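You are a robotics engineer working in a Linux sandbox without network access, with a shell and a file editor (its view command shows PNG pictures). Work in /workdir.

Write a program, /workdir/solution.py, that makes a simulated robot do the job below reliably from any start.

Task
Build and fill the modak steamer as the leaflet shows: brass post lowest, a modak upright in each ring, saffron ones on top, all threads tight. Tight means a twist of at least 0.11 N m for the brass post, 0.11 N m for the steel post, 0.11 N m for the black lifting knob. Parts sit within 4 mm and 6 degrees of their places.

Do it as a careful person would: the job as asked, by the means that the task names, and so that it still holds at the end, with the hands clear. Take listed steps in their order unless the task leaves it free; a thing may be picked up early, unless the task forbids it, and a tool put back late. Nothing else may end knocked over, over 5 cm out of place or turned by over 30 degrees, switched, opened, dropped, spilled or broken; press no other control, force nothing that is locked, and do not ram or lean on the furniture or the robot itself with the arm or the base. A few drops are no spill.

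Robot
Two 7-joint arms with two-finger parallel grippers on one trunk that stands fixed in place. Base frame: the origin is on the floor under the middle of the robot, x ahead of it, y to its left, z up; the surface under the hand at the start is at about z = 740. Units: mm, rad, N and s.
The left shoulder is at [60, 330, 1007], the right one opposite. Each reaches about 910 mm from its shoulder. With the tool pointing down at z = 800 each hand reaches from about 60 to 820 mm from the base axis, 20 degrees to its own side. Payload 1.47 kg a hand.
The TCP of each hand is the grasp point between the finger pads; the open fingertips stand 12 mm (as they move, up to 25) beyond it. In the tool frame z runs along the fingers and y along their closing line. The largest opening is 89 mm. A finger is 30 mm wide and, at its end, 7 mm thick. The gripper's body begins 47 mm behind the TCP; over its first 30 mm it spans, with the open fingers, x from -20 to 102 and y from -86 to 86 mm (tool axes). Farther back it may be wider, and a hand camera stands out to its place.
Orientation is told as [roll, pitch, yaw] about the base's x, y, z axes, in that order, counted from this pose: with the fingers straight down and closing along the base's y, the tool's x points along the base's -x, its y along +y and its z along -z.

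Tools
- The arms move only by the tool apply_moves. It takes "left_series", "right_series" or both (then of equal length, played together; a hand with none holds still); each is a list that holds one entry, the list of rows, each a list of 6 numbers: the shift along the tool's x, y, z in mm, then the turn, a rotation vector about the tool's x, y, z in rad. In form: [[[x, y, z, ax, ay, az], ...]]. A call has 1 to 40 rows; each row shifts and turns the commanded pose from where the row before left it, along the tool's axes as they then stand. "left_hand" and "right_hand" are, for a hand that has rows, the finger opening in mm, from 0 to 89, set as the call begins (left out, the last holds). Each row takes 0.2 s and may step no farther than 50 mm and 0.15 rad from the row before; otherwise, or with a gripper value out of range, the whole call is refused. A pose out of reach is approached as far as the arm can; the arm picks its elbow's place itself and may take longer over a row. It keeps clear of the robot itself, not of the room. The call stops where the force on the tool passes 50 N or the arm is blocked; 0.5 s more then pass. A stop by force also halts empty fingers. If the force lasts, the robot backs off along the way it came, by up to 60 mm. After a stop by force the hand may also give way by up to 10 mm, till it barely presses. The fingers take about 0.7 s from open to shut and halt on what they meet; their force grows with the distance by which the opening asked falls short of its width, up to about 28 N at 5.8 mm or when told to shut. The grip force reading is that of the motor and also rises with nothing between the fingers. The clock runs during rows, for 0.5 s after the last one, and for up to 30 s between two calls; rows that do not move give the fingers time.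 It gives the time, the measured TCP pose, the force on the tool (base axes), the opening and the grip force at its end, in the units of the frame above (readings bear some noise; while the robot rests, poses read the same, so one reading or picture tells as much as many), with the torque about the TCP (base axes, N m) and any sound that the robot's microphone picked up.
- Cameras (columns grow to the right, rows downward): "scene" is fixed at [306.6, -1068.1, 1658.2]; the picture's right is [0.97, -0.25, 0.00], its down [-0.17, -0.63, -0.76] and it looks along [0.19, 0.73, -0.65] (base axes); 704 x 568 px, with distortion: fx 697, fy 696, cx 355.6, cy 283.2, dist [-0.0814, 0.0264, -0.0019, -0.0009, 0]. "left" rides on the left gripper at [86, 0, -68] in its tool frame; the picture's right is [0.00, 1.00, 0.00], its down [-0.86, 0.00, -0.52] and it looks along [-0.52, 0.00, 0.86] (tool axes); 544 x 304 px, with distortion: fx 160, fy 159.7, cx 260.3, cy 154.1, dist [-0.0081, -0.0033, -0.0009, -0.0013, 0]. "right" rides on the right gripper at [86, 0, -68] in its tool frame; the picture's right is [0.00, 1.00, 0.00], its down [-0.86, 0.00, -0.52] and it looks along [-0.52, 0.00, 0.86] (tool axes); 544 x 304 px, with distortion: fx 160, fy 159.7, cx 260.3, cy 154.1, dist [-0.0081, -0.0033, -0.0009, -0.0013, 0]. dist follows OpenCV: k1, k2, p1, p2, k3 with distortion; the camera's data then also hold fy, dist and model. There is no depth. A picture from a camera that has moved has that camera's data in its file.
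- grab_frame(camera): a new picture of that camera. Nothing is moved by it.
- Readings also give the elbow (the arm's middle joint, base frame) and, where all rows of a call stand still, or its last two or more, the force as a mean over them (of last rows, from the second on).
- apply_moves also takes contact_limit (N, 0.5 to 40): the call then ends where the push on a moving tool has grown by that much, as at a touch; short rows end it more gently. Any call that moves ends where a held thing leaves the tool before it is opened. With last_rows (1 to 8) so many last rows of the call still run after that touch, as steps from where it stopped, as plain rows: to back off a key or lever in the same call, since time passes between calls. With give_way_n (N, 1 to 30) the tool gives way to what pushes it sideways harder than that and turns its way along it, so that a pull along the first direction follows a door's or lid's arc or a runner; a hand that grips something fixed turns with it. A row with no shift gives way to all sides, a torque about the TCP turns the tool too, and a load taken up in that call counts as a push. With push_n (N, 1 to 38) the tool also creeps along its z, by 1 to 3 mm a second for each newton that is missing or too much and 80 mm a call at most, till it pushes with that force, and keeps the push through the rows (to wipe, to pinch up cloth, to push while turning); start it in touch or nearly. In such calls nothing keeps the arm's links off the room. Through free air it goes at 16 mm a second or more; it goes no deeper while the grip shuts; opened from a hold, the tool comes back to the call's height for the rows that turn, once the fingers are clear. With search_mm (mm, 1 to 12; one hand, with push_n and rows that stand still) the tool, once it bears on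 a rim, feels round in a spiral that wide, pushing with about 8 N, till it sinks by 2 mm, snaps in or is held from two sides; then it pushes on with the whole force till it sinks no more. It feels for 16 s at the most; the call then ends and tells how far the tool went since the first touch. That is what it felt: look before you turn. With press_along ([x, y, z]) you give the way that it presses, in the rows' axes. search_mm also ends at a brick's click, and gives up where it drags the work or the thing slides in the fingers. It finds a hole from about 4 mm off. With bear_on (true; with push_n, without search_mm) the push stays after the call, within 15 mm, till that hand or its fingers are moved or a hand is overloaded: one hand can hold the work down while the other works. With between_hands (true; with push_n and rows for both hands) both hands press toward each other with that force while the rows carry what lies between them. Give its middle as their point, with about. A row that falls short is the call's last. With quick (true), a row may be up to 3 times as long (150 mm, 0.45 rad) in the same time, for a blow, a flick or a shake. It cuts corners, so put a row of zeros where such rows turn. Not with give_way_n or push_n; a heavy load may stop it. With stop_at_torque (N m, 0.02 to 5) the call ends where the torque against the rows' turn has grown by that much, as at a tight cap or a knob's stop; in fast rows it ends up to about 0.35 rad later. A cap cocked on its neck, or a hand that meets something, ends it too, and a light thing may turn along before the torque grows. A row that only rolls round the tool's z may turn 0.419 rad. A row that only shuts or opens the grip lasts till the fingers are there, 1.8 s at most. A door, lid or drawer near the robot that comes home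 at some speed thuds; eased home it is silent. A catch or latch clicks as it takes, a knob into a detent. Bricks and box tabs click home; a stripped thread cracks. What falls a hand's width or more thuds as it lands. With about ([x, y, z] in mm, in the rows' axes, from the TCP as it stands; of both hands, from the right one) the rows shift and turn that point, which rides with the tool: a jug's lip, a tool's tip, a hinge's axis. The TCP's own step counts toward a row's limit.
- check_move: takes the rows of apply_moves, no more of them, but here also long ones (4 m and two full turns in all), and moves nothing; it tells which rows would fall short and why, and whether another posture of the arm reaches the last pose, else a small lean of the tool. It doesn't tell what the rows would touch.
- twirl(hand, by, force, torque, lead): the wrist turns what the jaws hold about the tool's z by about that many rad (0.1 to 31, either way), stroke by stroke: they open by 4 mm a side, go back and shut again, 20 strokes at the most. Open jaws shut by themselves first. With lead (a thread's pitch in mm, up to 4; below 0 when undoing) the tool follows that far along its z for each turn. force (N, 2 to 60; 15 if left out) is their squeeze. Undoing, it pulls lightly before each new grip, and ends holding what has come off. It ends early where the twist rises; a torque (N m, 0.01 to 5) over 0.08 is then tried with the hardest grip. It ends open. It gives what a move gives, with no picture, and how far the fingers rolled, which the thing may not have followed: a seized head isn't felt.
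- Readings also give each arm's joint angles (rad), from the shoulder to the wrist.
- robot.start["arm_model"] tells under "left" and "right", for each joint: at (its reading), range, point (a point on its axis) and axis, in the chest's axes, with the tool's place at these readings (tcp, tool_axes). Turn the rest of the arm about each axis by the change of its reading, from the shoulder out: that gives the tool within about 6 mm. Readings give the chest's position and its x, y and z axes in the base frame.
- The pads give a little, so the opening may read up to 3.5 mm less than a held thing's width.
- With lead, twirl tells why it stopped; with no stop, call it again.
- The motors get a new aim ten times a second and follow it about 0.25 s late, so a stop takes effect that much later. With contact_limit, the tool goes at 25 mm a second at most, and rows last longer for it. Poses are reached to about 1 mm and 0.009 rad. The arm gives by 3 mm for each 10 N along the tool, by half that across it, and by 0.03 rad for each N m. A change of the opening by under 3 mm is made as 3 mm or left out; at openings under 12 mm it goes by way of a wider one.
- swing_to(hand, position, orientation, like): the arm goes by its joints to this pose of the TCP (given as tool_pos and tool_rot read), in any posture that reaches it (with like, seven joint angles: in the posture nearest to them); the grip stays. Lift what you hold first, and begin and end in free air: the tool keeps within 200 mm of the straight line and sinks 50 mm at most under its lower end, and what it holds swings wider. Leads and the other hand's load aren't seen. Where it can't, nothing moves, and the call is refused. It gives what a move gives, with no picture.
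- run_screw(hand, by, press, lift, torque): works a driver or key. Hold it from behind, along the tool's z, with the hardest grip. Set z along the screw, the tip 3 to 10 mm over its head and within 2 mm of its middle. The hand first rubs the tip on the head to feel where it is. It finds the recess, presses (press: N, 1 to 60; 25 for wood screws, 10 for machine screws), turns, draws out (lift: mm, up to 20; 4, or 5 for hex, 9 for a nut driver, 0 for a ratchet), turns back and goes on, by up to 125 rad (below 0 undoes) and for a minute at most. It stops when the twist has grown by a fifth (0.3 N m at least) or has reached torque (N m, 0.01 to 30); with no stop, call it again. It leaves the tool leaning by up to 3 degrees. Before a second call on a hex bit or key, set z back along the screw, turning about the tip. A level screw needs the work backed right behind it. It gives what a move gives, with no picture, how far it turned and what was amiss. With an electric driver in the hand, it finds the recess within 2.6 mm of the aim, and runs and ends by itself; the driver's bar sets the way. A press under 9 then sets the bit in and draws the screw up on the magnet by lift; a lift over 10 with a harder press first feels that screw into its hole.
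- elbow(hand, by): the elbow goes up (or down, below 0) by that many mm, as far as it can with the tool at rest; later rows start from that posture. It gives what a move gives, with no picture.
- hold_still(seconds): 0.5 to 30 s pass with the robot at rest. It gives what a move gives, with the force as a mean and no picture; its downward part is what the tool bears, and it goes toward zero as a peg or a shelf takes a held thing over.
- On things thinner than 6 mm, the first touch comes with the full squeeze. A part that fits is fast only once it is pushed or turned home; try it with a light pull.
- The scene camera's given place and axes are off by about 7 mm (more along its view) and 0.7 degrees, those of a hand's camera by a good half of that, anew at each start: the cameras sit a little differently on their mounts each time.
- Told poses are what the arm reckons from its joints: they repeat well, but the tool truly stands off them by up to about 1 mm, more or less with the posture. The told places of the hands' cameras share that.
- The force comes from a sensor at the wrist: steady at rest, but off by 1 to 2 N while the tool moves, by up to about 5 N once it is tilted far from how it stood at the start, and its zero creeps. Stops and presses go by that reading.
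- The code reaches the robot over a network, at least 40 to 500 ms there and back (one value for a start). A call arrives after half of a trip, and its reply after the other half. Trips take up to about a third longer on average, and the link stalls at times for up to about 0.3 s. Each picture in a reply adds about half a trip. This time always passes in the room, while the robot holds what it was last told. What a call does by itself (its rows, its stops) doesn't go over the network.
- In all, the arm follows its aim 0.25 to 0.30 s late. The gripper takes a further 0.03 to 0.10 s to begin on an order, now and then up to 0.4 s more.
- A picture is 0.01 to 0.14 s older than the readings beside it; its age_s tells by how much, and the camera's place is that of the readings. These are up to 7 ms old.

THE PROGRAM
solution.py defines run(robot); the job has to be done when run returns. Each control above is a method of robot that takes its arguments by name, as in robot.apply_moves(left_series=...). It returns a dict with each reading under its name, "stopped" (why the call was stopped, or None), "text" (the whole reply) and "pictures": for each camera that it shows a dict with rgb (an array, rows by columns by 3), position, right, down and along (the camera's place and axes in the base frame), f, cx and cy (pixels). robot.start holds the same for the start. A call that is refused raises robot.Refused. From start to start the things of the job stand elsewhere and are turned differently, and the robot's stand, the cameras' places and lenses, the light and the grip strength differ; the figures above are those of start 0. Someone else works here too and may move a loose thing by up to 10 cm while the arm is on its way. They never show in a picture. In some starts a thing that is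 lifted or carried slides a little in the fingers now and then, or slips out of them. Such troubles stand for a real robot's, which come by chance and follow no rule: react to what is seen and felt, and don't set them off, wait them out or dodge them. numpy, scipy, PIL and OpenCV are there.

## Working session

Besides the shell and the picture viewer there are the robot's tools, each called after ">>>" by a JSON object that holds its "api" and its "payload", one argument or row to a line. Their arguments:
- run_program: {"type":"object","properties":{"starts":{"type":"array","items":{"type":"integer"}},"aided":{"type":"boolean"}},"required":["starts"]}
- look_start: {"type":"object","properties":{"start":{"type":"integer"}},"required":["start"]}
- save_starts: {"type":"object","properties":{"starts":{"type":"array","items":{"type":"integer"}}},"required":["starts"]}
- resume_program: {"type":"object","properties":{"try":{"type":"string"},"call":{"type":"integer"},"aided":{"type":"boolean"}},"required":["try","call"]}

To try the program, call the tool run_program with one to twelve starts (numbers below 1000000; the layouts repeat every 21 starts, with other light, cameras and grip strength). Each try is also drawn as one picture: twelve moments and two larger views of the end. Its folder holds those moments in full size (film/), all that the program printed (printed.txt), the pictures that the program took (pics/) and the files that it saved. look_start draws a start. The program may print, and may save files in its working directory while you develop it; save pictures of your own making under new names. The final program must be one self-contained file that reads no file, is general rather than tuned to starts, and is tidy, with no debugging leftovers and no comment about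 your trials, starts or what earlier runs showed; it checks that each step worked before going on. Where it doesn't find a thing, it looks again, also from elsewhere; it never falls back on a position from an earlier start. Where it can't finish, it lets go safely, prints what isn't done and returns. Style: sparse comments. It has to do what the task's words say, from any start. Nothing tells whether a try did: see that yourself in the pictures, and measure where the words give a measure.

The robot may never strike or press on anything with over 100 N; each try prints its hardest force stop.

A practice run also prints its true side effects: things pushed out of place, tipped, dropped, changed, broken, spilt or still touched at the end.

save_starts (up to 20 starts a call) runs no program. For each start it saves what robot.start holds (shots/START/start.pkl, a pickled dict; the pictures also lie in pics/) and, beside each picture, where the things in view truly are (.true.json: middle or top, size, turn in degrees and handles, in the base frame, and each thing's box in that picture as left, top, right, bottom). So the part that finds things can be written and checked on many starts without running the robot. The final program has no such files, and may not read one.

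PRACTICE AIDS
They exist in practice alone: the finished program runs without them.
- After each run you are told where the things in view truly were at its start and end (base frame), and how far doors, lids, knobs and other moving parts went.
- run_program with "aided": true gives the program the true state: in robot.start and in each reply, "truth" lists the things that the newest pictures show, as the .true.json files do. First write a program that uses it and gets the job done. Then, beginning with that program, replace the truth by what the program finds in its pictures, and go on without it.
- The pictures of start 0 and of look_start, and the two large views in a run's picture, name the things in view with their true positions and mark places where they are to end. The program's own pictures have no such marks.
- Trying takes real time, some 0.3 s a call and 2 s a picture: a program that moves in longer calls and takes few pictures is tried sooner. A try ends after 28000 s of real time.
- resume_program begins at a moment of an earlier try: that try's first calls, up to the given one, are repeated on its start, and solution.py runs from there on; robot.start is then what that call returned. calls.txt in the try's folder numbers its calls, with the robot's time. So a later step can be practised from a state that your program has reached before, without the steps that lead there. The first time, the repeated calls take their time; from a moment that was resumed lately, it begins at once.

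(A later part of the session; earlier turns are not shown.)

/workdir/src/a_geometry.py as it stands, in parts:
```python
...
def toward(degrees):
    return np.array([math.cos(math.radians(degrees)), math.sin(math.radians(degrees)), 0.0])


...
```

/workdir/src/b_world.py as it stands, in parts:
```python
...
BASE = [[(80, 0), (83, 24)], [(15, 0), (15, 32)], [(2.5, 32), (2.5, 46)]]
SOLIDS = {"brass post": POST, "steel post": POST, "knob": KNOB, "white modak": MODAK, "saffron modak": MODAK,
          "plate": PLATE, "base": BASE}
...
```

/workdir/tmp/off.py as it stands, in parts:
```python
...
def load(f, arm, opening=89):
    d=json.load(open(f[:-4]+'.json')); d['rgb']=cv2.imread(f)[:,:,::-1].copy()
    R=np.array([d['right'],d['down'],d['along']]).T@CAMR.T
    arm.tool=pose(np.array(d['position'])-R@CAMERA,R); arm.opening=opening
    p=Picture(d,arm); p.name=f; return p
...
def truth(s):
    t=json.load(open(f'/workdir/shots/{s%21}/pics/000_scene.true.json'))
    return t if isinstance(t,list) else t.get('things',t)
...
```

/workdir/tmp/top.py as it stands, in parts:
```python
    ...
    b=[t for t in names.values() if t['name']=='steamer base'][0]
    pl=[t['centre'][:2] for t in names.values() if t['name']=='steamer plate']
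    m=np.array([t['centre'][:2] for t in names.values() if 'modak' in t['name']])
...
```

```bash
cd /workdir && cat src/c_arm.py && cat src/d_scene.py
```

```text
# ---------------------------------------------------------------- arms

def fingertip(opening):
    return float(np.interp(opening, [20, 40, 56, 72, 89], [25, 24, 22.5, 19.5, 12]))


def block(xs, ys, zs):
    return np.array(list(itertools.product(xs, ys, zs)), float)


def finger_points(opening):
    tip, out = fingertip(opening), []
    for back, thick in ((0, 7.5), (6, 7.5), (12, 13), (20, 14), (28, 15), (36, 18), (44, 27), (54, 36), (64, 45)):
        ys = opening / 2 + np.array([0.5, thick / 2, thick])
        out.append(block(np.linspace(-15, 15, 6), np.r_[ys, -ys].clip(-86, 86), [tip - back]))
    return np.vstack(out)


PALM = block(np.linspace(-20, 20, 5), np.linspace(-50, 50, 11), [-47])
HOUSING = np.vstack([
    block([-12, 12], [-86, -70, 70, 86], [-55, -75]),
    block([-28, 0, 28], np.linspace(-52, 52, 7), [-75, -100]),
    block([-38, 0, 38], np.linspace(-45, 45, 7), [-125, -150]),
    block([-58, -45], [-16, 0, 16], [-85, -108, -130]),
    block([45, 60], [-13, 0, 13], [-95]),
    *(block([x], [-13, 0, 13], [z]) for x, z in ((75, -73), (84, -67), (93, -62), (103, -77), (112, -92)))])


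class Arm:
    def __init__(self, robot, side):
        self.robot, self.side, self.reading = robot, side, robot.start
        model, chest = robot.start["arm_model"][side], np.array(robot.start["chest position"])
        self.zero, self.limits = np.array(model["at"]), np.array(model["range"])
        self.points = np.array(model["point"]) + chest
        self.axes = np.array([unit(a) for a in model["axis"]])
        self.rest = pose(np.array(model["tcp"]) + chest, Rotation.from_matrix(np.array(model["tool_axes"]).T).as_matrix())
        self.crosses = np.array([np.cross(np.eye(3), a) for a in self.axes])
        self.shoulder = self.points[0]
        self.mount, self.calibrated = np.eye(4), False
        self.opening = 89.0
        self.load = None

    def read(self, name):
        return np.array(self.reading[f"{self.side}_{name}"], float)

    @property
    def tool(self):
        return pose(self.read("tool_pos"), Rotation.from_euler("xyz", self.read("tool_rot")).as_matrix() @ DOWN)

    @property
    def joints(self):
        return self.read("joint angles")

    def outward(self, p):
        return heading_of(np.asarray(p)[:2] - self.shoulder[:2])

    def forward(self, q):
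        d = (q - self.zero)[:, None, None]
        links = np.tile(np.eye(4), (7, 1, 1))
        links[:, :3, :3] += np.sin(d) * self.crosses + (1 - np.cos(d)) * self.crosses @ self.crosses
        links[:, :3, 3] = self.points - np.einsum("nij,nj->ni", links[:, :3, :3], self.points)
        for i in range(1, 7):
            links[i] = links[i - 1] @ links[i]
        points = np.einsum("nij,nj->ni", links[:, :3, :3], self.points) + links[:, :3, 3]
        return links[6] @ self.rest, points, np.einsum("nij,nj->ni", links[:, :3, :3], self.axes)

    def follow(self, q, T, rounds=12):
        """The joints and their places once the arm has followed to a near pose, or None if it cannot."""
        for _ in range(rounds):
            now, points, axes = self.forward(q)
            error = np.r_[(T[:3, 3] - now[:3, 3]) / 300, turn_vector(T[:3, :3] @ now[:3, :3].T)]
            if np.abs(error).max() < 2e-3:
                return q, points
            J = np.vstack([np.cross(axes, now[:3, 3] - points).T / 300, axes.T])
            step = J.T @ np.linalg.solve(J @ J.T + 1e-3 * np.eye(6), error)
            q = q + step / max(1.0, np.abs(step).max() / 0.4)
        return None

    def comfortable(self, q, points, slack=0.0):
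        stretch, edge = np.linalg.norm(points[5] - self.shoulder), 0.1 + 3 * slack
        bent_wrist = q[5] > 0.2 + 2 * slack and abs(q[4]) < 1.8 - 4 * slack
        straight_wrist = stretch > 570 + 400 * slack and q[5] > 2 * slack - 0.1 and abs(q[4]) < 0.9 - 4 * slack
        return ((bent_wrist or straight_wrist) and stretch < 646 - 30 * slack
                and np.all(q > self.limits[:, 0] + edge) and np.all(q < self.limits[:, 1] - edge))

    def posture(self, T):
        """The joints for a pose with the elbow up, or None."""
        if np.linalg.norm(T[:3, 3] - 247 * T[:3, 2] - self.shoulder) > 740:
            return None
        q = np.array([math.radians(self.outward(T[:3, 3] - 247 * T[:3, 2])) * self.axes[0, 2], 0.4, 0, 1.6, 0, 1.2, 0])
        rest = self.forward(q)[0][:3, :3].T @ T[:3, :3]
        spin = math.atan2(rest[1, 0] - rest[0, 1], rest[0, 0] + rest[1, 1])
        q[6] = spin * np.sign(self.axes[6] @ self.rest[:3, 2])
        found = self.follow(q, T, 25)
        if found is None:
            return None
        found[0][6] = wrapped(found[0][6], 2 * math.pi)
        return found if self.comfortable(*found, slack=0.05) else None

    def clear(self, T, points, ground, opening, load=None, wide=False):
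        """Whether hand, load and forearm are above everything; wide asks for room to spare."""
        near, gap = (10, 8) if wide else (2, 1)
        forearm = np.linspace(points[3], points[5], 6)
        return (ground.above(placed(T, finger_points(opening)), near) > gap
                and ground.above(placed(T, PALM), near) > gap
                and ground.above(placed(T, HOUSING), 10) > gap + 3
                and ground.above(np.vstack([forearm, points[6]]), 50) > 50
                and (load is None or ground.above(placed(T, load), near) > gap))

    def trace(self, q, path, ground=None):
        """The joints at the end of a path, or None if the arm cannot go it."""
        for T in path:
            state = self.follow(q, T)
            if state is None or not self.comfortable(*state) or np.abs(state[0] - q).max() > 0.45:
                return None
            if ground and not self.clear(T, state[1], ground, self.opening, self.load, wide=True):
                return None
            q = state[0]
        return q

    def detours(self, goal):
        start = self.tool
        yield []
        for rise, pull, neutral in sorted(itertools.product(range(0, 330, 40), (0, 50, 130), (0, 1)),
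                                          key=lambda c: c[0] + 1.5 * c[1] + 120 * c[2]):
            z = max(start[2, 3], goal[2, 3]) + rise
            if z > 1130:
                continue
            a, b = (pose(at_height(T[:3, 3], z) - pull * toward(self.outward(T[:3, 3]))
                         * (apart(T[:3, 3], self.shoulder) > 500), T[:3, :3]) for T in (start, goal))
            if not neutral:
                yield [a, b]
                continue
            out = self.outward(a[:3, 3] + b[:3, 3] - self.shoulder)
            for spin in (180, 100, 260):
                yield [a, pose(at_height(self.shoulder + 520 * toward(out), z), attitude(out + spin)), b]

    def route(self, goal, ground, then=()):
        """A clear path to the goal from which the poses in then can be reached, or None."""
        step = 45 if self.load is None else 30
        for stops in self.detours(goal):
            q, last, path = self.joints, self.tool, []
            for T in stops + [goal]:
                if np.allclose(T, last, atol=0.01):
                    continue
                for winding in (0, -1, 1):
                    leg = between(last, T, step, winding)
                    end = self.trace(q, leg, ground)
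                    if end is not None:
                        break
                else:
                    break
                q, last, path = end, T, path + leg + [T]
            else:
                if self.trace(q, [T for a, b in zip([goal, *then], then) for T in between(a, b)]) is not None:
                    return path + [goal]
        return None

    def travel(self, goal, ground, then=()):
        path = self.route(goal, ground, then)
        stopped = self.play(path) if path else None
        if stopped:
            raise Trouble(stopped)
        return path is not None

    def park(self, ground):
        out = math.copysign(38, self.shoulder[1])
        home = pose(at_height(self.shoulder + 400 * toward(out), 1070), attitude(out + 180))
        if not self.travel(home, ground):
            self.move(shifted(self.tool, max(0.0, 1000 - self.tool[2, 3]) * UP))
        like = self.posture(home)[0]
        if np.abs(self.joints - like).max() > 0.1:
            self.reading = self.robot.swing_to(
                hand=self.side, position=home[:3, 3].tolist(), like=like.tolist(),
                orientation=Rotation.from_matrix(home[:3, :3] @ DOWN.T).as_euler("xyz").tolist())

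    def viewpoints(self, target, distance, spins):
        """Tool poses that see the target, from straight above where the reach allows."""
        out, found = self.outward(target), []
        for lean, spin in itertools.product(range(0, 45, 8), spins):
            tip = about(toward(out + 90), -lean)
            R = tip @ attitude(out + 180 + spin, 12.5)
            T = pose(target + distance * tip @ UP - R @ CAMERA, R)
            state = self.posture(T)
            if state:
                found.append((lean / 3 + abs(state[0][6] - self.joints[6]) + 6 * max(0, 0.55 - state[0][5]), T))
        return [T for _, T in sorted(found, key=lambda c: c[0])]

    def look(self, target, distance, ground, spins=range(-135, 136, 45)):
        if self.opening < 89:
            self.grip(89)
        for T in self.viewpoints(target, distance, spins)[:4]:
            if self.travel(T, ground):
                return self.picture()
        return None

    def play(self, path, opening=None, **options):
        """Runs through the poses; gives why the arm stopped early, if it did."""
        rows, last = [], self.tool
        for T in path:
            step = np.linalg.inv(last) @ T
            rows.append([float(v) for v in np.r_[step[:3, 3], turn_vector(step[:3, :3])]])
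            last = T
        if opening is not None:
            options[f"{self.side}_hand"] = self.opening = float(opening)
        for i in range(0, len(rows), 40):
            self.reading = self.robot.apply_moves(**{f"{self.side}_series": [rows[i:i + 40]]}, **options)
            if self.reading["stopped"]:
                return self.reading["stopped"]
        return None

    def move(self, T, step=30.0, opening=None):
        stopped = self.play(between(self.tool, T, step), opening)
        if stopped:
            raise Trouble(stopped)

    def settle(self, T, within=0.35):
        for _ in range(3):
            now = self.tool
            if np.abs(now[:3, 3] - T[:3, 3]).max() < within and np.abs(now[:3, :3] - T[:3, :3]).max() < 0.007:
                return
            self.move(T)

    def grip(self, opening):
        self.play([self.tool] * 4, opening)
        return float(self.read("grip_width"))

    def picture(self):
        return Picture(self.robot.grab_frame(camera=self.side)["pictures"][self.side], self)


# ---------------------------------------------------------------- the table and what is known of it

LEVEL = (0, 1, 5)


class Workshop:
    def __init__(self, robot):
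        self.arms = [Arm(robot, "left"), Arm(robot, "right")]
        self.things, self.scenery = [], np.ones(GRID.shape[:2], bool)
        self.top = None
        self.above_top = []
        self.working = None

    def stack_parts(self):
        if self.top is None:
            return []
        height = self.top[2, 3] - TABLE
        parts = surface([[(84, -height), (84, 24 - height), (79, 15)]], self.top)
        return parts + [points for solid, T in self.above_top for points in surface(solid, T)]

    def ground(self, without=None):
        far = self.scenery & (GRID[..., 0] > 780)
        heights = np.where(far, np.minimum(20 + 1.8 * CELL * far.cumsum(axis=0), 280), 45 * self.scenery)
        heights = heights.astype(np.float32)
        parts = self.stack_parts()
        if parts:
            raise_to(heights, parts[0])
            heights[np.linalg.norm(GRID - self.top[:2, 3], axis=2) < 78] = self.top[2, 3] - TABLE + FLOOR + 1
        for points in parts[1:] + [p for thing in self.things if thing is not without for p in thing.parts]:
            raise_to(heights, points)
        return Ground(heights)

    def note(self, pictures):
        """Brings the list of things up to date wherever the pictures show the table."""
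        chart = Chart(pictures, self.stack_parts())
        found, rest = things_in(chart)
        room = cv2.distanceTransform((chart.seen & ~rest).astype(np.uint8), cv2.DIST_L2, 5) * CELL
        self.things = found + [old for old in self.things if room[tuple(cell_of(old.at))] < 0.6 * old.radius
                               and all(apart(old.at, new.at) > 0.5 * max(old.radius, new.radius) for new in found)]
        return chart, rest

    def survey(self, arm, pictures=None):
        if pictures is None:
            rows = (600, 340, 80) if arm.shoulder[1] > 0 else (-460, -190)
            spots = [(x, y, TABLE) for k, y in enumerate(rows) for x in (400, 630, 850)[::1 - 2 * (k % 2)]]
            ground = self.ground()
            pictures = [p for p in (arm.look(np.array(spot), 320, ground, (0, -30, 30)) for spot in spots) if p]
        chart, rest = self.note(pictures)
        self.scenery[chart.seen] = rest[chart.seen]
        return pictures

    def take_turn(self, arm):
        """Sends the other arm out of the way, and gives this one a fresh posture if it needs one."""
        for other in self.arms:
            if other is not arm and self.working in (other, None):
                other.park(self.ground())
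        if self.working is None or abs(arm.joints[2]) > 0.75:
            arm.park(self.ground())
        self.working = arm

    def calibrate(self, arm, plate):
        """Finds how the hand's camera really sits, from a plate's holes seen from all round."""
        sightings, spins, ground = [], [], self.ground()
        for spin, distance in ((-120, 200), (-80, 150), (-40, 220), (0, 150), (40, 220), (80, 150), (120, 200)):
            picture = arm.look(plate[:3, 3], distance, ground, [spin])
            guesses = [shifted(plate, dz * UP) for dz in range(-18, 19, 3)]
            found = picture and find_plate(picture, guesses, range(0, 180, 2), 36)
            if found and len(found[1]) >= 18:
                if sightings and found[0][:3, 0] @ seen[:3, 0] < 0:
                    found = found[0], found[1] * [-1, -1, 1], found[2]
                else:
                    seen = pose(at_height(found[0][:3, 3], plate[2, 3]), about(UP, heading_of(found[0][:3, 0])))
                sightings.append((picture, *found[1:]))
                spins.append(spin)
        if len(spins) >= 3 and np.ptp(spins) >= 80:
            mount, miss = solve_mount(sightings, seen)
            if miss < 0.6:
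                arm.mount, arm.calibrated = mount, True
        return arm.calibrated

    def ready(self, arm):
        self.take_turn(arm)
        if arm.calibrated:
            return
        pictures = self.survey(arm)
        plates = [thing.frame for thing in self.things if thing.kind == "plate"]
        plates += [] if self.top is None else [self.top]
        for plate in sorted(plates, key=lambda T: abs(apart(T[:3, 3], arm.shoulder) - 520))[:2]:
            if self.calibrate(arm, plate):
                self.survey(arm, pictures)
                return
        raise Trouble(f"found no plate to check the {arm.side} camera on")
```

```bash
cd /workdir && cat tmp/off.py tmp/fake.py dev/x2.py; ls dev runs | head -80; cat shots/0/*scene*.true.json | head -80
```

```text
import sys,time,glob,json,pickle,os
sys.path.insert(0,'/workdir/tmp')
from fake import Fake
for f in sorted(glob.glob('/workdir/src/*.py')): exec(compile(open(f).read(),f,'exec'))
np.set_printoptions(precision=2, suppress=True, linewidth=200)
CAMR=np.array([[0,1,0],[-0.856,0,-0.517],[-0.517,0,0.856]]).T
class FakeArm:
    def __init__(s,side): s.side=side; s.mount=np.eye(4); s.opening=89; s.tool=np.eye(4)
def load(f, arm, opening=89):
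    d=json.load(open(f[:-4]+'.json')); d['rgb']=cv2.imread(f)[:,:,::-1].copy()
    R=np.array([d['right'],d['down'],d['along']]).T@CAMR.T
    arm.tool=pose(np.array(d['position'])-R@CAMERA,R); arm.opening=opening
    p=Picture(d,arm); p.name=f; return p
def load_run(run):
    arms={s:FakeArm(s) for s in('left','right')}
    return [load(f,arms[f.split('_')[-1][:-4]]) for f in sorted(glob.glob(run+'/pics/*.png')) if '/000_' not in f and 'scene' not in f], arms
def truth(s):
    t=json.load(open(f'/workdir/shots/{s%21}/pics/000_scene.true.json'))
    return t if isinstance(t,list) else t.get('things',t)
def top(im): return np.ascontiguousarray(im[::-1,::-1])
def load_cal(run):
    ps,arms=load_run(run); m,log=pickle.load(open(run+'/log.pkl','rb'))
    for s in arms: arms[s].mount=m[s]
    return ps,arms,log
def surveys(ps): return [p for p in ps if p.told[2,3]>1010]
import pickle, numpy as np
class Fake:
    def __init__(s, n): s.start = pickle.load(open(f'/workdir/shots/{n}/start.pkl','rb'))
def run(robot):
    import pickle
    np.set_printoptions(precision=2, suppress=True, linewidth=200)
    w = Workshop(robot); L, R = w.arms
    orig = solve_mount
    def spy(s, p):
        r = orig(s, p); print('cal', [len(x[1]) for x in s], r[0][:3, 3], turn_vector(r[0][:3, :3]) * 100, r[1]); return r
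    globals()['solve_mount'] = spy
    for arm in (L, R):
        try: w.ready(arm)
        except Trouble as e: print(arm.side, e)
    import collections; print(dict(collections.Counter(t.kind for t in w.things)))
    log = []
    for arm in (R, L):
        w.take_turn(arm)
        for t in list(w.things):
            if t.kind in RODS + ('base',) and min(w.arms, key=lambda a: apart(a.shoulder, t.at)) is arm:
                pic = arm.look(at_height(t.at, TABLE + 12), 190 if t.kind == 'base' else 150, w.ground())
                if pic: log.append((t.kind, t.at, t.heading, pic.told[:3, 3]))
                else: print('no view', t)
    pickle.dump(({a.side: a.mount for a in w.arms}, log), open('log.pkl', 'wb'))
dev:
e1.py
e10.py
e11.py
e2.py
e3.py
e4.py
e5.py
e6.py
e7.py
e8.py
e9.py
lib0.py
x1.py
x2.py

runs:
002_start1
004_start0
005_start0
006_start0
007_start0
008_start0
009_start0
010_start0
011_start0
012_start0
013_start0
014_start0
015_start0
016_start0
017_start0
018_start1
018_start8
019_start17
019_start8
020_start1
020_start13
020_start16
020_start17
020_start2
020_start3
020_start5
020_start7
020_start8
020_start9cat: 'shots/0/*scene*.true.json': No such file or directory
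```

View /workdir/start0/pics/000_scene.png

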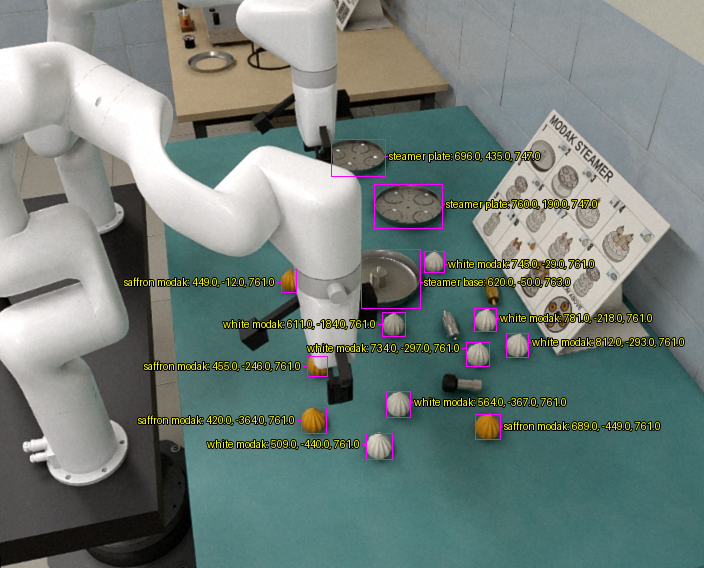

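```bash
cd /workdir && cat dev/lib0.py; for f in dev/e4.py dev/e5.py dev/e6.py; do echo "#### $f"; cat $f; done
```

```text
import math, pickle
import numpy as np, cv2
from scipy.spatial.transform import Rotation as Rot

DOWN = np.diag([-1.0, 1.0, -1.0])
CAM_P = np.array([86.0, 0.0, -68.0])

def rot_of(rpy):
    return Rot.from_euler("xyz", rpy).as_matrix() @ DOWN
def rpy_of(R):
    return Rot.from_matrix(R @ DOWN.T).as_euler("xyz")
def unit(v):
    v = np.asarray(v, float); return v / np.linalg.norm(v)
def project(c, P):
    d = np.asarray(P, float) - np.array(c['position']); R = np.array([c['right'], c['down'], c['along']])
    q = d @ R.T; x = q[..., 0] / q[..., 2]; y = q[..., 1] / q[..., 2]
    k1, k2, p1, p2, k3 = c['dist']; r2 = x * x + y * y; s = 1 + k1 * r2 + k2 * r2 * r2 + k3 * r2 ** 3
    xd = x * s + 2 * p1 * x * y + p2 * (r2 + 2 * x * x); yd = y * s + p1 * (r2 + 2 * y * y) + 2 * p2 * x * y
    return np.stack([c['f'] * xd + c['cx'], c['fy'] * yd + c['cy']], -1)
def rays(c, uv):
    K = np.array([[c['f'], 0, c['cx']], [0, c['fy'], c['cy']], [0, 0, 1.]])
    n = cv2.undistortPoints(np.asarray(uv, float).reshape(-1, 1, 2), K, np.array(c['dist'], float)).reshape(-1, 2)
    return np.c_[n, np.ones(len(n))] @ np.array([c['right'], c['down'], c['along']])
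def on_plane(c, uv, z):
    r = rays(c, uv); p = np.array(c['position'])
    return p + r * ((z - p[2]) / r[:, 2])[:, None]

class Bot:
    def __init__(s, robot):
        s.r = robot; s.last = robot.start; s.n = 0
    def pose(s, h):
        return np.array(s.last[h + '_tool_pos'], float), rot_of(s.last[h + '_tool_rot'])
    def rows(s, p0, R0, p1, R1, step=40, turn=0.14):
        rv = Rot.from_matrix(R0.T @ R1).as_rotvec()
        n = max(1, int(math.ceil(max(np.linalg.norm(p1 - p0) / step, np.linalg.norm(rv) / turn))))
        out = []; R = R0; dR = Rot.from_rotvec(rv / n).as_matrix()
        for i in range(n):
            out.append([float(x) for x in list(R.T @ (p1 - p0) / n) + list(rv / n)]); R = R @ dR
        return out
    def go(s, h, p=None, R=None, grip=None, step=40, turn=0.14, still=0, **kw):
        p0, R0 = s.pose(h)
        p = p0 if p is None else np.array(p, float); R = R0 if R is None else R
        rows = s.rows(p0, R0, p, R, step, turn) + [[0.] * 6] * still
        for i in range(0, len(rows), 40):
            a = {h + '_series': [rows[i:i + 40]]}
            if grip is not None: a[h + '_hand'] = grip
            s.last = s.r.apply_moves(**a, **kw)
            if s.last['stopped']: print('STOP', s.last['stopped']); break
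        p1, R1 = s.pose(h)
        print(h, 'at', p1, 'err', (p1 - p).round(1), np.degrees(Rot.from_matrix(R1 @ R.T).as_rotvec()).round(2), 'F', s.last[h + '_force'], 'T', s.last[h + '_torque'], 'w', s.last[h + '_grip_width'], s.last[h + '_grasp_force'], 't', s.last['t'], list(s.last['pictures']))
        return s.last
    def snap(s, cam, name):
        r = s.r.grab_frame(camera=cam)
        pickle.dump(r, open(name + '.pkl', 'wb'))
        return r['pictures'][cam]
    def view(s, h, target, dist, elev, azim, name):
        # camera looks at target, from a distance, elev degrees below the level, heading azim
        R = Rot.from_euler('z', azim, degrees=True).as_matrix() @ Rot.from_euler('y', elev - 58.85, degrees=True).as_matrix() @ DOWN
        along = R @ np.array([-0.517, 0, 0.856])
        p = np.array(target) - dist * along - R @ CAM_P
        s.go(h, p, R)
        return s.snap(h, name)

def ori(yaw, pitch=0.0, roll=0.0):
    # degrees; pitch > 0 swings the fingers toward the camera's side
    return Rot.from_euler('z', yaw, degrees=True).as_matrix() @ Rot.from_euler('y', pitch, degrees=True).as_matrix() @ Rot.from_euler('x', roll, degrees=True).as_matrix() @ DOWN

class Kin:
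    def __init__(s, model, chest):
        s.q0 = np.array(model['at']); s.lim = np.array(model['range']); s.pt = np.array(model['point']) + chest
        s.ax = np.array([unit(a) for a in model['axis']]); s.tcp = np.array(model['tcp']) + chest
        s.R0 = np.array(model['tool_axes']).T
    def fk(s, q):
        R = np.eye(3); t = np.zeros(3); P = []; A = []
        for i in range(7):
            P.append(R @ s.pt[i] + t); A.append(R @ s.ax[i])
            Ri = cv2.Rodrigues(s.ax[i] * (q[i] - s.q0[i]))[0]
            t = t + R @ (s.pt[i] - Ri @ s.pt[i]); R = R @ Ri
        return R @ s.tcp + t, R @ s.R0, np.array(P), np.array(A)
    def step(s, q, p, R, its=8):
        q = q.copy()
        for _ in range(its):
            p0, R0, P, A = s.fk(q)
            e = np.r_[(p - p0) / 300, cv2.Rodrigues(R @ R0.T)[0].ravel()]
            if np.abs(e).max() < 1e-3: break
            J = np.vstack([np.cross(A, p0 - P).T / 300, A.T])
            q += J.T @ np.linalg.solve(J @ J.T + 1e-3 * np.eye(6), e)
        return q, np.abs(e).max()

def swing_path(p0, R0, p1, R1, wind, n):
    a, b = R0[:, 2], R1[:, 2]; c = np.cross(a, b)
    sw = c / max(np.linalg.norm(c), 1e-9) * math.atan2(np.linalg.norm(c), a @ b)
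    M = (Rot.from_rotvec(sw).as_matrix() @ R0).T @ R1
    spin = math.atan2(M[1, 0], M[0, 0]) + 2 * math.pi * wind
    if n is None: return np.linalg.norm(sw) + abs(spin)
    return [(p0 + (p1 - p0) * f, Rot.from_rotvec(sw * f).as_matrix() @ R0 @ Rot.from_rotvec([0, 0, spin * f]).as_matrix()) for f in np.arange(1, n + 1) / n]

def to_rows(p0, R0, path):
    out = []
    for p, R in path:
        out.append([float(x) for x in np.r_[R0.T @ (p - p0), Rot.from_matrix(R0.T @ R).as_rotvec()]]); p0, R0 = p, R
    return out

class Bot2(Bot):
    def __init__(s, robot):
        Bot.__init__(s, robot)
        st = robot.start
        if 'arm_model' not in st: st = pickle.load(open('/workdir/shots/0/start.pkl', 'rb'))
        s.kin = {h: Kin(st['arm_model'][h], np.array(st['chest position'])) for h in ('left', 'right')}
        s.log = []
    def go(s, h, p=None, R=None, grip=None, step=40, turn=0.14, still=0, quiet=False, **kw):
        p0, R0 = s.pose(h)
        p = p0 if p is None else np.array(p, float); R = R0 if R is None else R
        best = None
        for wind in (0, -1, 1):
            ang = swing_path(p0, R0, p, R, wind, None)
            if ang > 7: continue
            n = max(1, int(math.ceil(max(np.linalg.norm(p - p0) / step, ang / turn))))
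            path = swing_path(p0, R0, p, R, wind, n)
            q = np.array(s.last[h + '_joint angles'])
            for a, b in path: q, e = s.kin[h].step(q, a, b)
            if best is None or abs(q[6]) < best[0] and best[0] > 2.9: best = (abs(q[6]), path, q)
        rows = to_rows(p0, R0, best[1]) + [[0.] * 6] * still
        for i in range(0, len(rows), 40):
            a = {h + '_series': [rows[i:i + 40]]}
            if grip is not None: a[h + '_hand'] = grip
            s.last = s.r.apply_moves(**a, **kw)
            if s.last['stopped']: print('STOP', s.last['stopped']); break
        p1, R1 = s.pose(h)
        s.log.append((h, p1, R1, s.last[h + '_joint angles'], s.last[h + '_elbow'], best[2]))
        if not quiet: print(h[0], p1, 'e', (p1 - p).round(1), np.degrees(Rot.from_matrix(R1 @ R.T).as_rotvec()).round(1), 'F', s.last[h + '_force'], 'T', s.last[h + '_torque'], 'w', s.last[h + '_grip_width'], s.last[h + '_grasp_force'], 'q7 %.2f/%.2f' % (s.last[h + '_joint angles'][6], best[2][6]))
        return s.last
    def view(s, h, target, dist, elev, azim, name, roll=0, **kw):
        R = ori(azim, elev - 58.85)
        along = R @ np.array([-0.517, 0, 0.856])
        R = Rot.from_rotvec(along * math.radians(roll)).as_matrix() @ R
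        s.go(h, np.array(target) - dist * along - R @ CAM_P, R, still=1, **kw)
        return s.snap(h, name)

from scipy.optimize import least_squares
from scipy import ndimage as ni
XC = {'left': np.array([-2.08,-2.8,14.24,-0.05,0.82,-1.17]), 'right': np.array([-1.54,1.98,-0.59,0.09,0.93,-1.3])}
def fix(c, x):
    c = dict(c); M = np.array([c['right'], c['down'], c['along']]).T
    c['position'] = c['position'] + M @ x[:3]; M = M @ Rot.from_rotvec(x[3:6] / 100).as_matrix(); c['right'], c['down'], c['along'] = M.T; return c
HOLES = np.array([(0, 0, 0)] + [(r * math.cos(a), r * math.sin(a), 0) for a in np.radians([45, 135, 225, 315]) for r in (28, 42, 56, 68)]
   + [(50 * math.cos(a) + 11 * math.cos(b), 50 * math.sin(a) + 11 * math.sin(b), 0) for a in np.radians([0, 90, 180, 270]) for b in np.radians(np.arange(0, 360, 60))])
def spots(c):
    g=np.log(c['rgb'][...,0].astype(np.float32)+12)
    r=cv2.GaussianBlur(g,(0,0),2.4)-cv2.GaussianBlur(g,(0,0),1.0)
    b=cv2.GaussianBlur(g,(0,0),1.3); xx=cv2.Sobel(b,-1,2,0); yy=cv2.Sobel(b,-1,0,2); xy=cv2.Sobel(b,-1,1,1)
    m=(xx+yy)/2-np.sqrt(((xx-yy)/2)**2+xy**2)
    v,u=np.nonzero((m==ni.maximum_filter(m,5))&(m>0.06)); ok=(u>2)&(v>2)&(u<541)&(v<301); u,v=u[ok],v[ok]
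    du=(r[v,u+1]-r[v,u-1])/(2*(2*r[v,u]-r[v,u+1]-r[v,u-1])); dv=(r[v+1,u]-r[v-1,u])/(2*(2*r[v,u]-r[v+1,u]-r[v-1,u]))
    return np.c_[u+np.clip(du,-1,1),v+np.clip(dv,-1,1)]
def fit_plate(c, p, R):
    s = spots(c); best = None
    for rx in (-.12, -.06, 0, .06, .12):
      for ry in (-.12, -.06, 0, .06, .12):
        for dz in (-8, -4, 0, 4):
          R1 = Rot.from_rotvec([rx, ry, 0]).as_matrix() @ R
          uv = project(c, HOLES @ R1.T + p + [0, 0, dz]); D = (s[:, None] - uv[None]).reshape(-1, 2); D = D[np.abs(D).max(1) < 14]
          if not len(D): continue
          n = (np.abs(D[:, None] - D[None]).max(2) < 1.5).sum(1)
          if best is None or n.max() > best[0]: best = (n.max(), uv + D[n.argmax()], R1, p + [0, 0, dz])
    _, uv, R, p = best
    for tol in (3, 2, 1.2):
        E = np.linalg.norm(uv[:, None] - s[None], axis=2); i = np.nonzero(E.min(1) < tol)[0]; m = s[E.argmin(1)[i]]
        f = lambda x: project(c, HOLES @ (Rot.from_rotvec(x[3:] / 100).as_matrix() @ R).T + p + x[:3])
        x = least_squares(lambda x: (f(x)[i] - m).ravel(), np.zeros(6), loss='soft_l1', f_scale=.3).x
        uv = f(x); p = p + x[:3]; R = Rot.from_rotvec(x[3:] / 100).as_matrix() @ R
    return p, R, len(i)
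def Rz(d): return Rot.from_euler('z', d, degrees=True).as_matrix()
def hd(d): return np.array([math.cos(math.radians(d)), math.sin(math.radians(d)), 0])
def brief(r, h):
    return '\n'.join(l for l in r['text'].split('\n') if not any(k in l for k in ('chest', 'elbow', 'joint angles', 'left_' if h == 'right' else 'right_'))).replace('\n', ' | ')

from scipy.optimize import minimize
def cover(rgb):
    f = cv2.GaussianBlur(rgb.astype(np.float32), (0, 0), 0.6)
    t = (0.75 * f[..., 1] + 0.25 * f[..., 2] - f[..., 0]) / (f[..., 1] + f[..., 0] + 12)
    table = np.median(t[t > 0.1])
    bg = cv2.GaussianBlur(cv2.morphologyEx(cv2.GaussianBlur(t, (0, 0), 2), cv2.MORPH_CLOSE, np.ones((45, 45))), (0, 0), 5)
    bg = np.clip(bg, 0.45 * table, table)
    return np.clip((0.75 - t / bg) / 0.6, 0, 1)
POST = [[(11, 0), (11, 62)], [(2.5, 62), (2.5, 76)]]
KNOB = [[(11, 0), (11, 15)], [(9, 15), (9, 44)], [(9, 44), (16, 49), (16, 62), (11, 68)]]
MODAK = [[(16, 0), (19, 5), (19.7, 12), (18, 19), (13.5, 26), (6.5, 34)], [(6.5, 34), (2.5, 41), (2.3, 43)]]
ANG = np.linspace(0, 2 * np.pi, 24, endpoint=False)
def solid(shape, p, a):
    u = unit(np.cross(a, [0.3, 0.1, 1] if abs(a[2]) < .7 else [1, 0, 0])); ring = np.outer(np.cos(ANG), u) + np.outer(np.sin(ANG), np.cross(a, u))
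    return [np.vstack([p + s * a + r * ring for r, s in part]) for part in shape]
def paint(c, parts, box, k=4):
    im = np.zeros(((box[3] - box[1]) * k, (box[2] - box[0]) * k), np.uint8)
    for P in parts:
        uv = ((project(c, P) - box[:2] + 0.5) * k - 0.5) * 16
        cv2.fillConvexPoly(im, cv2.convexHull(np.round(uv).astype(np.int32)), 255, shift=4)
    return cv2.GaussianBlur(cv2.resize(im, None, fx=1 / k, fy=1 / k, interpolation=cv2.INTER_AREA).astype(np.float32) / 255, (0, 0), .7)
def box_of(c, parts, pad):
    uv = project(c, np.vstack(parts)); H, W = c['rgb'].shape[:2]
    return np.r_[np.clip(np.floor(uv.min(0)) - pad, 0, [W - 2, H - 2]), np.clip(np.ceil(uv.max(0)) + pad, 2, [W, H])].astype(int)
def fit_solid(cs, make, x0, steps):
    boxes = [box_of(c, make(x0), 14) for c in cs]
    ms = [cover(c['rgb'])[b[1]:b[3], b[0]:b[2]] for c, b in zip(cs, boxes)]
    def cost(z):
        parts = make(x0 + z * steps)
        return sum(((paint(c, parts, b) - m) ** 2).sum() for c, b, m in zip(cs, boxes, ms))
    z = np.zeros(len(x0))
    for sc in (1, .5):
        r = minimize(cost, z, method='Nelder-Mead', options=dict(initial_simplex=np.vstack([z, z + sc * np.eye(len(z))]), xatol=.02, fatol=.05)); z = r.x
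    return x0 + z * steps, r.fun
def lying(shape, x, r0=11, lean=0):
    a = hd(x[2]) * math.cos(lean) + [0, 0, math.sin(lean)]
    return solid(shape, np.array([x[0], x[1], 740 + r0]) - 31 * a + [0, 0, 31 * a[2]], a)

def swing(b, h, p, R):
    p = np.array(p, float); S = b.kin[h].pt[0]; a = math.atan2(p[1] - S[1], p[0] - S[0]) * b.kin[h].ax[0][2]
    best = None
    for q7 in (-2, 0, 2):
        s = np.array([a, 0.4, 0, 1.6, 0, 1.2, q7]); p0, R0 = b.kin[h].fk(s)[:2]
        for pp, RR in swing_path(p0, R0, p, R, 0, 8): s, e = b.kin[h].step(s, pp, RR, 20)
        if best is None or abs(s[6]) < abs(best[6]): best = s
    b.last = b.r.swing_to(hand=h, position=[float(x) for x in p], orientation=[float(x) for x in rpy_of(R)], like=[float(x) for x in best])
    print('swing', b.last[h + '_joint angles'], best.round(2), b.last[h + '_tool_pos'])
#### dev/e4.py
def run(robot):
    b = Bot2(robot); h = 'right'; UP = np.array([0, 0, 1.])
    b.last = robot.hold_still(seconds=0.5)
    P = np.array([713.7, -211.5, 0]); A = 84.5
    b.go(h, [650, -250, 900], ori(A), quiet=True)
    b.go(h, P + 820 * UP, grip=40, still=1)
    b.go(h, P + 766 * UP, step=10, still=1)
    b.go(h, grip=0, still=4)
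    b.go(h, P + 840 * UP, step=15, still=2)
    b.snap(h, 'q0')
    Q = np.array([540, -560, 0.]); A = 65
    b.go(h, Q + 840 * UP, ori(A), quiet=True)
    b.go(h, Q + 775 * UP, step=15, quiet=True)
    b.go(h, Q + 760 * UP, step=2, contact_limit=3)
    b.go(h, grip=40, still=4)
    b.go(h, Q + 830 * UP, still=2)
    x, f = fit_solid([fix(b.snap(h, 'q1'), XC[h])], lambda x: lying(POST, x), np.array([540, -560, 65.]), np.array([2, 2, 3.])); print(x, f)
    th = math.radians(48); a = hd(x[2])
    T = np.r_[x[:2], 742 + 24 * math.cos(th) + 15 * math.sin(th)] + a * (4 + 24 * math.sin(th) - 15 * math.cos(th))
    b.go(h, T + 50 * UP, ori(x[2], 48), still=1)
    b.go(h, T, step=10, still=1)
    b.go(h, grip=0, still=4)
    b.go(h, T + 70 * UP, step=15, still=2)
    b.snap(h, 'q2')
    R0 = ori(x[2], 48); bot = R0.T @ (np.r_[x[:2], 751] - 31 * a - T)
    R1 = ori(x[2], -42)
    b.go(h, Q + 790 * UP - R1 @ bot, R1, still=2)
    b.snap(h, 'q3')
    b.go(h, Q + 748 * UP - R1 @ bot, step=10)
    b.go(h, Q + 734 * UP - R1 @ bot, step=1, contact_limit=3)
    b.go(h, grip=45, still=4)
    b.go(h, b.pose(h)[0] - 70 * R1[:, 2], step=15, still=1)
    b.snap(h, 'q4')
    b.go(h, Q + 850 * UP, ori(65), still=1, grip=60)
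    x, f = fit_solid([fix(b.snap(h, 'q5'), XC[h])], lambda x: solid(POST, np.r_[x, 740], UP), Q[:2], np.array([2, 2.])); print(x, f)
    b.go(h, Q + 850 * UP, ori(155), still=1)
    x2, f = fit_solid([fix(b.snap(h, 'q6'), XC[h])], lambda x: solid(POST, np.r_[x, 740], UP), Q[:2], np.array([2, 2.])); print(x2, f)
    x = np.r_[np.linalg.solve(np.array([hd(155)[:2], hd(245)[:2]]), [hd(155)[:2] @ x, hd(245)[:2] @ x2]), 0]; print(x)
    b.go(h, x + 791 * UP, step=10, still=1, grip=40)
    b.snap(h, 'q7')
    b.go(h, grip=0, still=4)
    b.go(h, grip=34, still=3)
    b.go(h, None, ori(65), still=1)
    b.go(h, grip=0, still=4)
    b.go(h, x + 870 * UP, step=15, still=2)
    b.snap(h, 'q8')
    b.go(h, [620, -50, 870], ori(120), still=2)
    p, R, n = fit_plate(fix(b.snap(h, 'q9'), XC[h]), np.array([620, -50, 773.5]), Rz(-90)); print('plate', p.round(2), Rot.from_matrix(R).as_euler('xyz', degrees=True).round(2), n)
    b.go(h, [620, -50, 843], step=10, still=2)
    b.snap(h, 'q10')
    b.go(h, [620, -50, 820], step=1, contact_limit=4)
    b.go(h, still=3)
    b.snap(h, 'q11')
#### dev/e5.py
def run(robot):
    b = Bot2(robot); h = 'right'; UP = np.array([0, 0, 1.])
    b.last = robot.hold_still(seconds=0.5)
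    def plate(nm):
        p, R, n = fit_plate(fix(b.snap(h, nm), XC[h]), np.array([620, -50, 773.5]), Rz(-90)); print('plate', p.round(2), Rot.from_matrix(R).as_euler('xyz', degrees=True).round(2), n)
    for k in range(5):
        b.last = robot.twirl(hand=h, by=4, torque=0.18, lead=0.8)
        print(brief(b.last, h)); print([k for k in b.last if 'left' not in k and 'right' not in k])
        try: plate('t%d' % k)
        except Exception as e: print(e)
#### dev/e6.py
def run(robot):
    b = Bot2(robot); h = 'right'; UP = np.array([0, 0, 1.])
    b.last = robot.hold_still(seconds=0.5)
    def plate(nm):
        p, R, n = fit_plate(fix(b.snap(h, nm), XC[h]), np.array([620, -50, 773.5]), Rz(-90)); print('plate', p.round(2), Rot.from_matrix(R).as_euler('xyz', degrees=True).round(2), n)
    def mv(rows, **kw):
        b.last = robot.apply_moves(right_series=[rows], **kw); print(brief(b.last, h).replace('right_', '')[:400])
    mv([[0.] * 6] * 5, push_n=8)
    for k in range(3):
        mv([[0.] * 6] * 4, right_hand=32)
        mv([[0, 0, 0, 0, 0, -.4]] * 10)
        mv([[0.] * 6] * 4, right_hand=0)
        mv([[0, 0, 0, 0, 0, .2]] * 20, push_n=8, stop_at_torque=0.15)
        plate('t%d' % k)
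```

```bash
cd /workdir && for f in dev/e7.py dev/e8.py dev/e9.py dev/e10.py dev/e11.py; do echo "#### $f"; cat $f; done; ls shots/0 shots/0/pics; python3 - <<'E'
import sys; sys.path.insert(0,'tmp')
from off import *
for s in range(21):
    t=truth(s)
    if s==0: print(t[0])
E
```

```text
#### dev/e7.py
def run(robot):
    b = Bot2(robot); h = 'right'; UP = np.array([0, 0, 1.])
    b.last = robot.hold_still(seconds=0.5)
    def endgrip(P, A, th=45):
        t = math.radians(th); a = hd(A)
        return np.r_[P[:2], 742 + 20 * math.cos(t) + 15 * math.sin(t)] + a * (20 * math.sin(t) - 15 * math.cos(t)), ori(A, th)
    T, R = endgrip(np.array([825.5, -144.5]), 165)
    b.go(h, [600, -250, 900], ori(165), quiet=True)
    b.go(h, T + [-30, 0, 70], R, still=1)
    b.snap(h, 'r0')
    b.go(h, T + 30 * UP, R, still=1)
    b.go(h, T, step=5, contact_limit=4)
    b.go(h, grip=0, still=4)
    b.go(h, T + [-20, 0, 70], step=15, still=2)
    b.snap(h, 'r1')
    Q = np.array([640, -560, 0.])
    T, R = endgrip(Q, 115)
    b.go(h, [720, -450, 860], R)
    b.go(h, T + 70 * UP, R)
    b.go(h, T + 8 * UP, step=15, quiet=True)
    b.go(h, T - 5 * UP, step=2, contact_limit=3)
    b.go(h, grip=89, still=4)
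    b.go(h, T + 70 * UP, quiet=True)
    b.go(h, T + 70 * UP, ori(115), quiet=True)
    b.go(h, Q + 830 * UP, ori(205), still=2, grip=40)
    x, f = fit_solid([fix(b.snap(h, 'q1'), XC[h])], lambda x: lying(POST, x), np.array([645, -557, 205.]), np.array([2, 2, 3.])); print(x, f)
    th = math.radians(48); a = hd(x[2])
    T = np.r_[x[:2], 742 + 24 * math.cos(th) + 15 * math.sin(th)] + a * (4 + 24 * math.sin(th) - 15 * math.cos(th))
    b.go(h, T + 50 * UP, ori(x[2], 48), still=1)
    b.go(h, T, step=10, still=1)
    b.go(h, grip=0, still=4)
    b.go(h, T + 70 * UP, step=15, still=2)
    R0 = ori(x[2], 48); bot = R0.T @ (np.r_[x[:2], 751] - 31 * a - T)
    R1 = ori(65, -42)
    b.go(h, Q + 850 * UP, ori(155, 0), quiet=True)
    b.go(h, Q + 790 * UP - R1 @ bot, R1, still=2)
    b.go(h, Q + 748 * UP - R1 @ bot, step=10)
    b.go(h, Q + 734 * UP - R1 @ bot, step=1, contact_limit=3)
    b.go(h, grip=45, still=4)
    b.go(h, b.pose(h)[0] - 70 * R1[:, 2], step=15, still=1)
    b.go(h, Q + 850 * UP, ori(65), still=1, grip=60)
    x, f = fit_solid([fix(b.snap(h, 'q5'), XC[h])], lambda x: solid(POST, np.r_[x, 740], UP), Q[:2], np.array([2, 2.])); print(x, f)
    x = np.r_[x, 0]
    b.go(h, x + 850 * UP, ori(155), still=1)
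    b.go(h, x + 791 * UP, step=10, still=1, grip=40)
    b.go(h, grip=0, still=4)
    b.go(h, grip=34, still=3)
    b.go(h, None, ori(65), still=1)
    b.go(h, grip=0, still=4)
    b.go(h, x + 870 * UP, step=15, still=2)
    b.go(h, [620, -50, 870], ori(120), still=2)
    b.go(h, [620, -50, 843], step=10, still=2)
    b.snap(h, 'q10')
    b.go(h, [620, -50, 820], step=1, contact_limit=4)
    b.go(h, still=3)
    b.snap(h, 'q11')
    def plate(nm):
        p, R, n = fit_plate(fix(b.snap(h, nm), XC[h]), np.array([620, -50, 773.5]), Rz(-90)); print('plate', p.round(2), Rot.from_matrix(R).as_euler('xyz', degrees=True).round(2), n)
    for k in range(4):
        b.last = robot.twirl(hand=h, by=6, torque=0.18, lead=0.8)
        print(brief(b.last, h).replace('right_', ''))
        try: plate('t%d' % k)
        except Exception as e: print(e)
#### dev/e8.py
def run(robot):
    b = Bot2(robot); h = 'right'; UP = np.array([0, 0, 1.]); S = np.array([60, -330, 1007.])
    def st(tag):
        q = np.array(b.last[h + '_joint angles']); p, R, P, A = b.kin[h].fk(q)
        print(tag, q.round(2), 'elbow', b.last[h + '_elbow'], 'wr %.0f' % np.linalg.norm(P[5] - S), 'fkerr', (p - b.pose(h)[0]).round(1), 't', b.last['t'])
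    b.go('left', [300, 500, 1000], ori(90), quiet=True)
    b.go(h, [500, -400, 950], ori(150), quiet=True); st('home')
    def chk(p, R):
        p0, R0 = b.pose(h); rows = to_rows(p0, R0, swing_path(p0, R0, p, R, 0, 6))
        return robot.check_move(right_series=[rows])['text']
    for z, th in ((770, 0), (950, 0), (770, 45)):
        lo, hi = 600, 950
        for _ in range(8):
            m = (lo + hi) / 2
            if chk(S * [1, 1, 0] + m * hd(-10) + z * UP, ori(170, th)).startswith('every'): lo = m
            else: hi = m
        print(z, th, lo, chk(S * [1, 1, 0] + (lo + 20) * hd(-10) + z * UP, ori(170, th)))
    for r in (660, 680, 690, 700, 710):
        b.go(h, S * [1, 1, 0] + r * hd(-10) + 950 * UP, ori(170), still=2); st(r)
    b.go(h, [500, -400, 950], ori(150), quiet=True); st('home')
    b.last = robot.elbow(hand=h, by=-60); st('el-'); print(brief(b.last, h)[-150:])
    b.last = robot.elbow(hand=h, by=100); st('el+'); print(brief(b.last, h)[-150:])
    b.go(h, [600, 0, 900], ori(150), quiet=True); st('a')
    b.go(h, [350, -500, 900], ori(150), quiet=True); st('b')
    b.go(h, [350, -100, 900], ori(150), quiet=True); st('c')
    b.go(h, [500, -400, 950], ori(150), quiet=True); st('home')
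    q = np.array(b.last[h + '_joint angles'])
    for like in ([-0.15, 0, 0, 1.7, 0, 1.3, 0], [-0.9, -0.3, 0.7, 1.7, 0, 1.3, 0]):
        p, R = b.pose(h)
        qq, e = b.kin[h].step(np.array(like, float), p, R, 50); print('want', qq.round(2))
        b.last = robot.swing_to(hand=h, position=[float(x) for x in p], orientation=[float(x) for x in rpy_of(R)], like=[float(x) for x in qq]); st('swing'); print(brief(b.last, h)[-150:])
    p = np.array([550, 0, 900.]); R = ori(200)
    qq, e = b.kin[h].step(np.array([0.6, 0, 0, 1.4, 0, 1.3, 0]), p, R, 50); print('want', qq.round(2))
    b.last = robot.swing_to(hand=h, position=[float(x) for x in p], orientation=[float(x) for x in rpy_of(R)], like=[float(x) for x in qq]); st('swing'); print(b.pose(h)[0])
    pickle.dump(b.log, open('log.pkl', 'wb'))
#### dev/e9.py
def run(robot):
    b = Bot2(robot); h = 'right'; UP = np.array([0, 0, 1.])
    b.last = robot.hold_still(seconds=0.5)
    print(brief(b.last, h), b.last['right_joint angles'])
    b.go(h, b.pose(h)[0] + 100 * UP)
    swing(b, h, [560, -300, 980], ori(120))
    b.go(h, [620, -50, 870], ori(120), still=2)
    b.go(h, [620, -50, 843], step=10, still=2)
    b.snap(h, 'q10')
    b.go(h, [620, -50, 820], step=1, contact_limit=4)
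    b.go(h, still=3)
    b.snap(h, 'q11')
    def plate(nm):
        p, R, n = fit_plate(fix(b.snap(h, nm), XC[h]), np.array([620, -50, 773.5]), Rz(-90)); print('plate', p.round(2), Rot.from_matrix(R).as_euler('xyz', degrees=True).round(2), n)
    for k in range(4):
        b.last = robot.twirl(hand=h, by=6, torque=0.18, lead=0.8)
        print(brief(b.last, h).replace('right_', ''))
        try: plate('t%d' % k)
        except Exception as e: print(e)
#### dev/e10.py
def run(robot):
    b = Bot2(robot); h = 'right'
    b.last = robot.hold_still(seconds=0.5)
    b.go(h, [600, -100, 980], ori(130), grip=89)
    for i, az in enumerate((20, 70, 120)):
        b.go(h, np.array([621, -50, 875]) - 20 * hd(az), ori(az, -15), still=1)
        b.snap(h, 'a%d' % i)
    b.go(h, [621, -50, 900], ori(120), grip=0, still=3)
    b.go(h, [621.5, -50.5, 880], still=1)
    b.go(h, [621.5, -50.5, 850], step=1, contact_limit=2)
    b.go(h, still=3)
    b.go(h, [621.5, -50.5, 900], still=1)
    b.go(h, [621.5 + 20, -50.5 + 35, 820], still=1)
    b.go(h, [621.5 + 20, -50.5 + 35, 780], step=1, contact_limit=2)
    b.go(h, still=3)
    b.go(h, [621.5+20, -50.5+35, 900], still=1)
#### dev/e11.py
def run(robot):
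    b = Bot2(robot); h = 'right'; UP = np.array([0, 0, 1.])
    M = [(519, -171), (734, -297), (564, -367), (611, -184), (509, -440), (455, -246), (420, -364), (689, -449)]
    W = [42, 40, 39, 38, 37, 36, 34, 31]
    b.go(h, [500, -300, 900], ori(150), quiet=True)
    for m, w in zip(M, W):
        P = np.r_[m, 0.]
        b.go(h, P + 830 * UP, ori(180), grip=54, quiet=True)
        b.go(h, P + 769 * UP, step=15, quiet=True)
        b.go(h, P + 769 * UP, quiet=True, still=2)
        f0 = b.last['right_mean force']
        b.go(h, grip=w, still=5, quiet=True)
        print(w, 'closed', b.last['right_grip_width'], b.last['right_grasp_force'], b.last['right_mean force'], f0)
        b.go(h, P + 800 * UP, step=10, still=5, quiet=True)
        print('   lifted', b.last['right_grip_width'], b.last['right_grasp_force'], b.last['right_mean force'], b.last['stopped'])
        b.snap(h, 'm%d' % w)
        b.go(h, P + 769.5 * UP, step=8, still=1, quiet=True)
        b.go(h, grip=54, still=3, quiet=True)
        b.go(h, P + 830 * UP, quiet=True)
shots/0:
pics
start.pkl

shots/0/pics:
000_left.json
000_left.png
000_left.true.json
000_right.json
000_right.png
000_right.true.json
000_scene.json
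000_scene.png
000_scene.true.json
{'name': 'steamer base', 'centre': [620.0, -50.0, 763.0], 'size': [166.0, 166.0, 46.0], 'yaw': -90.0, 'tilt': 0, 'foot_top_z': [740.0, 786.0], 'box': [361, 249, 420, 308]}
```

```bash
cd /workdir && python3 - <<'E'
import sys; sys.path.insert(0,'tmp')
from off import *
import glob
names=set()
ims=[]
for s in range(21):
    allt={}
    for f in glob.glob(f'shots/{s}/pics/*.true.json'):
        t=json.load(open(f)); t=t if isinstance(t,list) else t.get('things',t)
        for x in t: allt[(x['name'],tuple(x['centre']))]=x
    im=np.full((230,400,3),255,np.uint8)
    P=lambda p:(int((800-p[1])/3.6),int((1030-p[0])/3.6))
    for sh in (330,-330):
        cv2.circle(im,P((60,sh)),int(700/3.6),(200,200,200),1)
    for (n,c),x in allt.items():
        names.add(n)
        col={'steamer base':(0,0,0),'steamer plate':(128,128,128),'white modak':(255,0,0),'saffron modak':(0,140,255)}.get(n,(0,0,255))
        if 'post' in n or 'knob' in n:
            d=toward(x['yaw'])*36; cv2.line(im,P(np.array(c)-d),P(np.array(c)+d),(0,180,180) if 'brass' in n else (0,150,0) if 'steel' in n else (0,0,0),5)
        else: cv2.circle(im,P(c),int(min(x['size'][:2])/2/3.6),col,1 if 'steamer' in n else -1)
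    cv2.putText(im,str(s),(3,15),0,.5,(0,0,255)); cv2.rectangle(im,(0,0),(399,229),(0,0,0))
    ims.append(im)
ims+= [np.full_like(im,255)]*3
cv2.imwrite('tmp/layouts.png',np.vstack([np.hstack(ims[i:i+4]) for i in range(0,24,4)]))
print(names)
E
```

```text
{'steamer base', 'saffron modak', 'steamer plate', 'white modak'}
```

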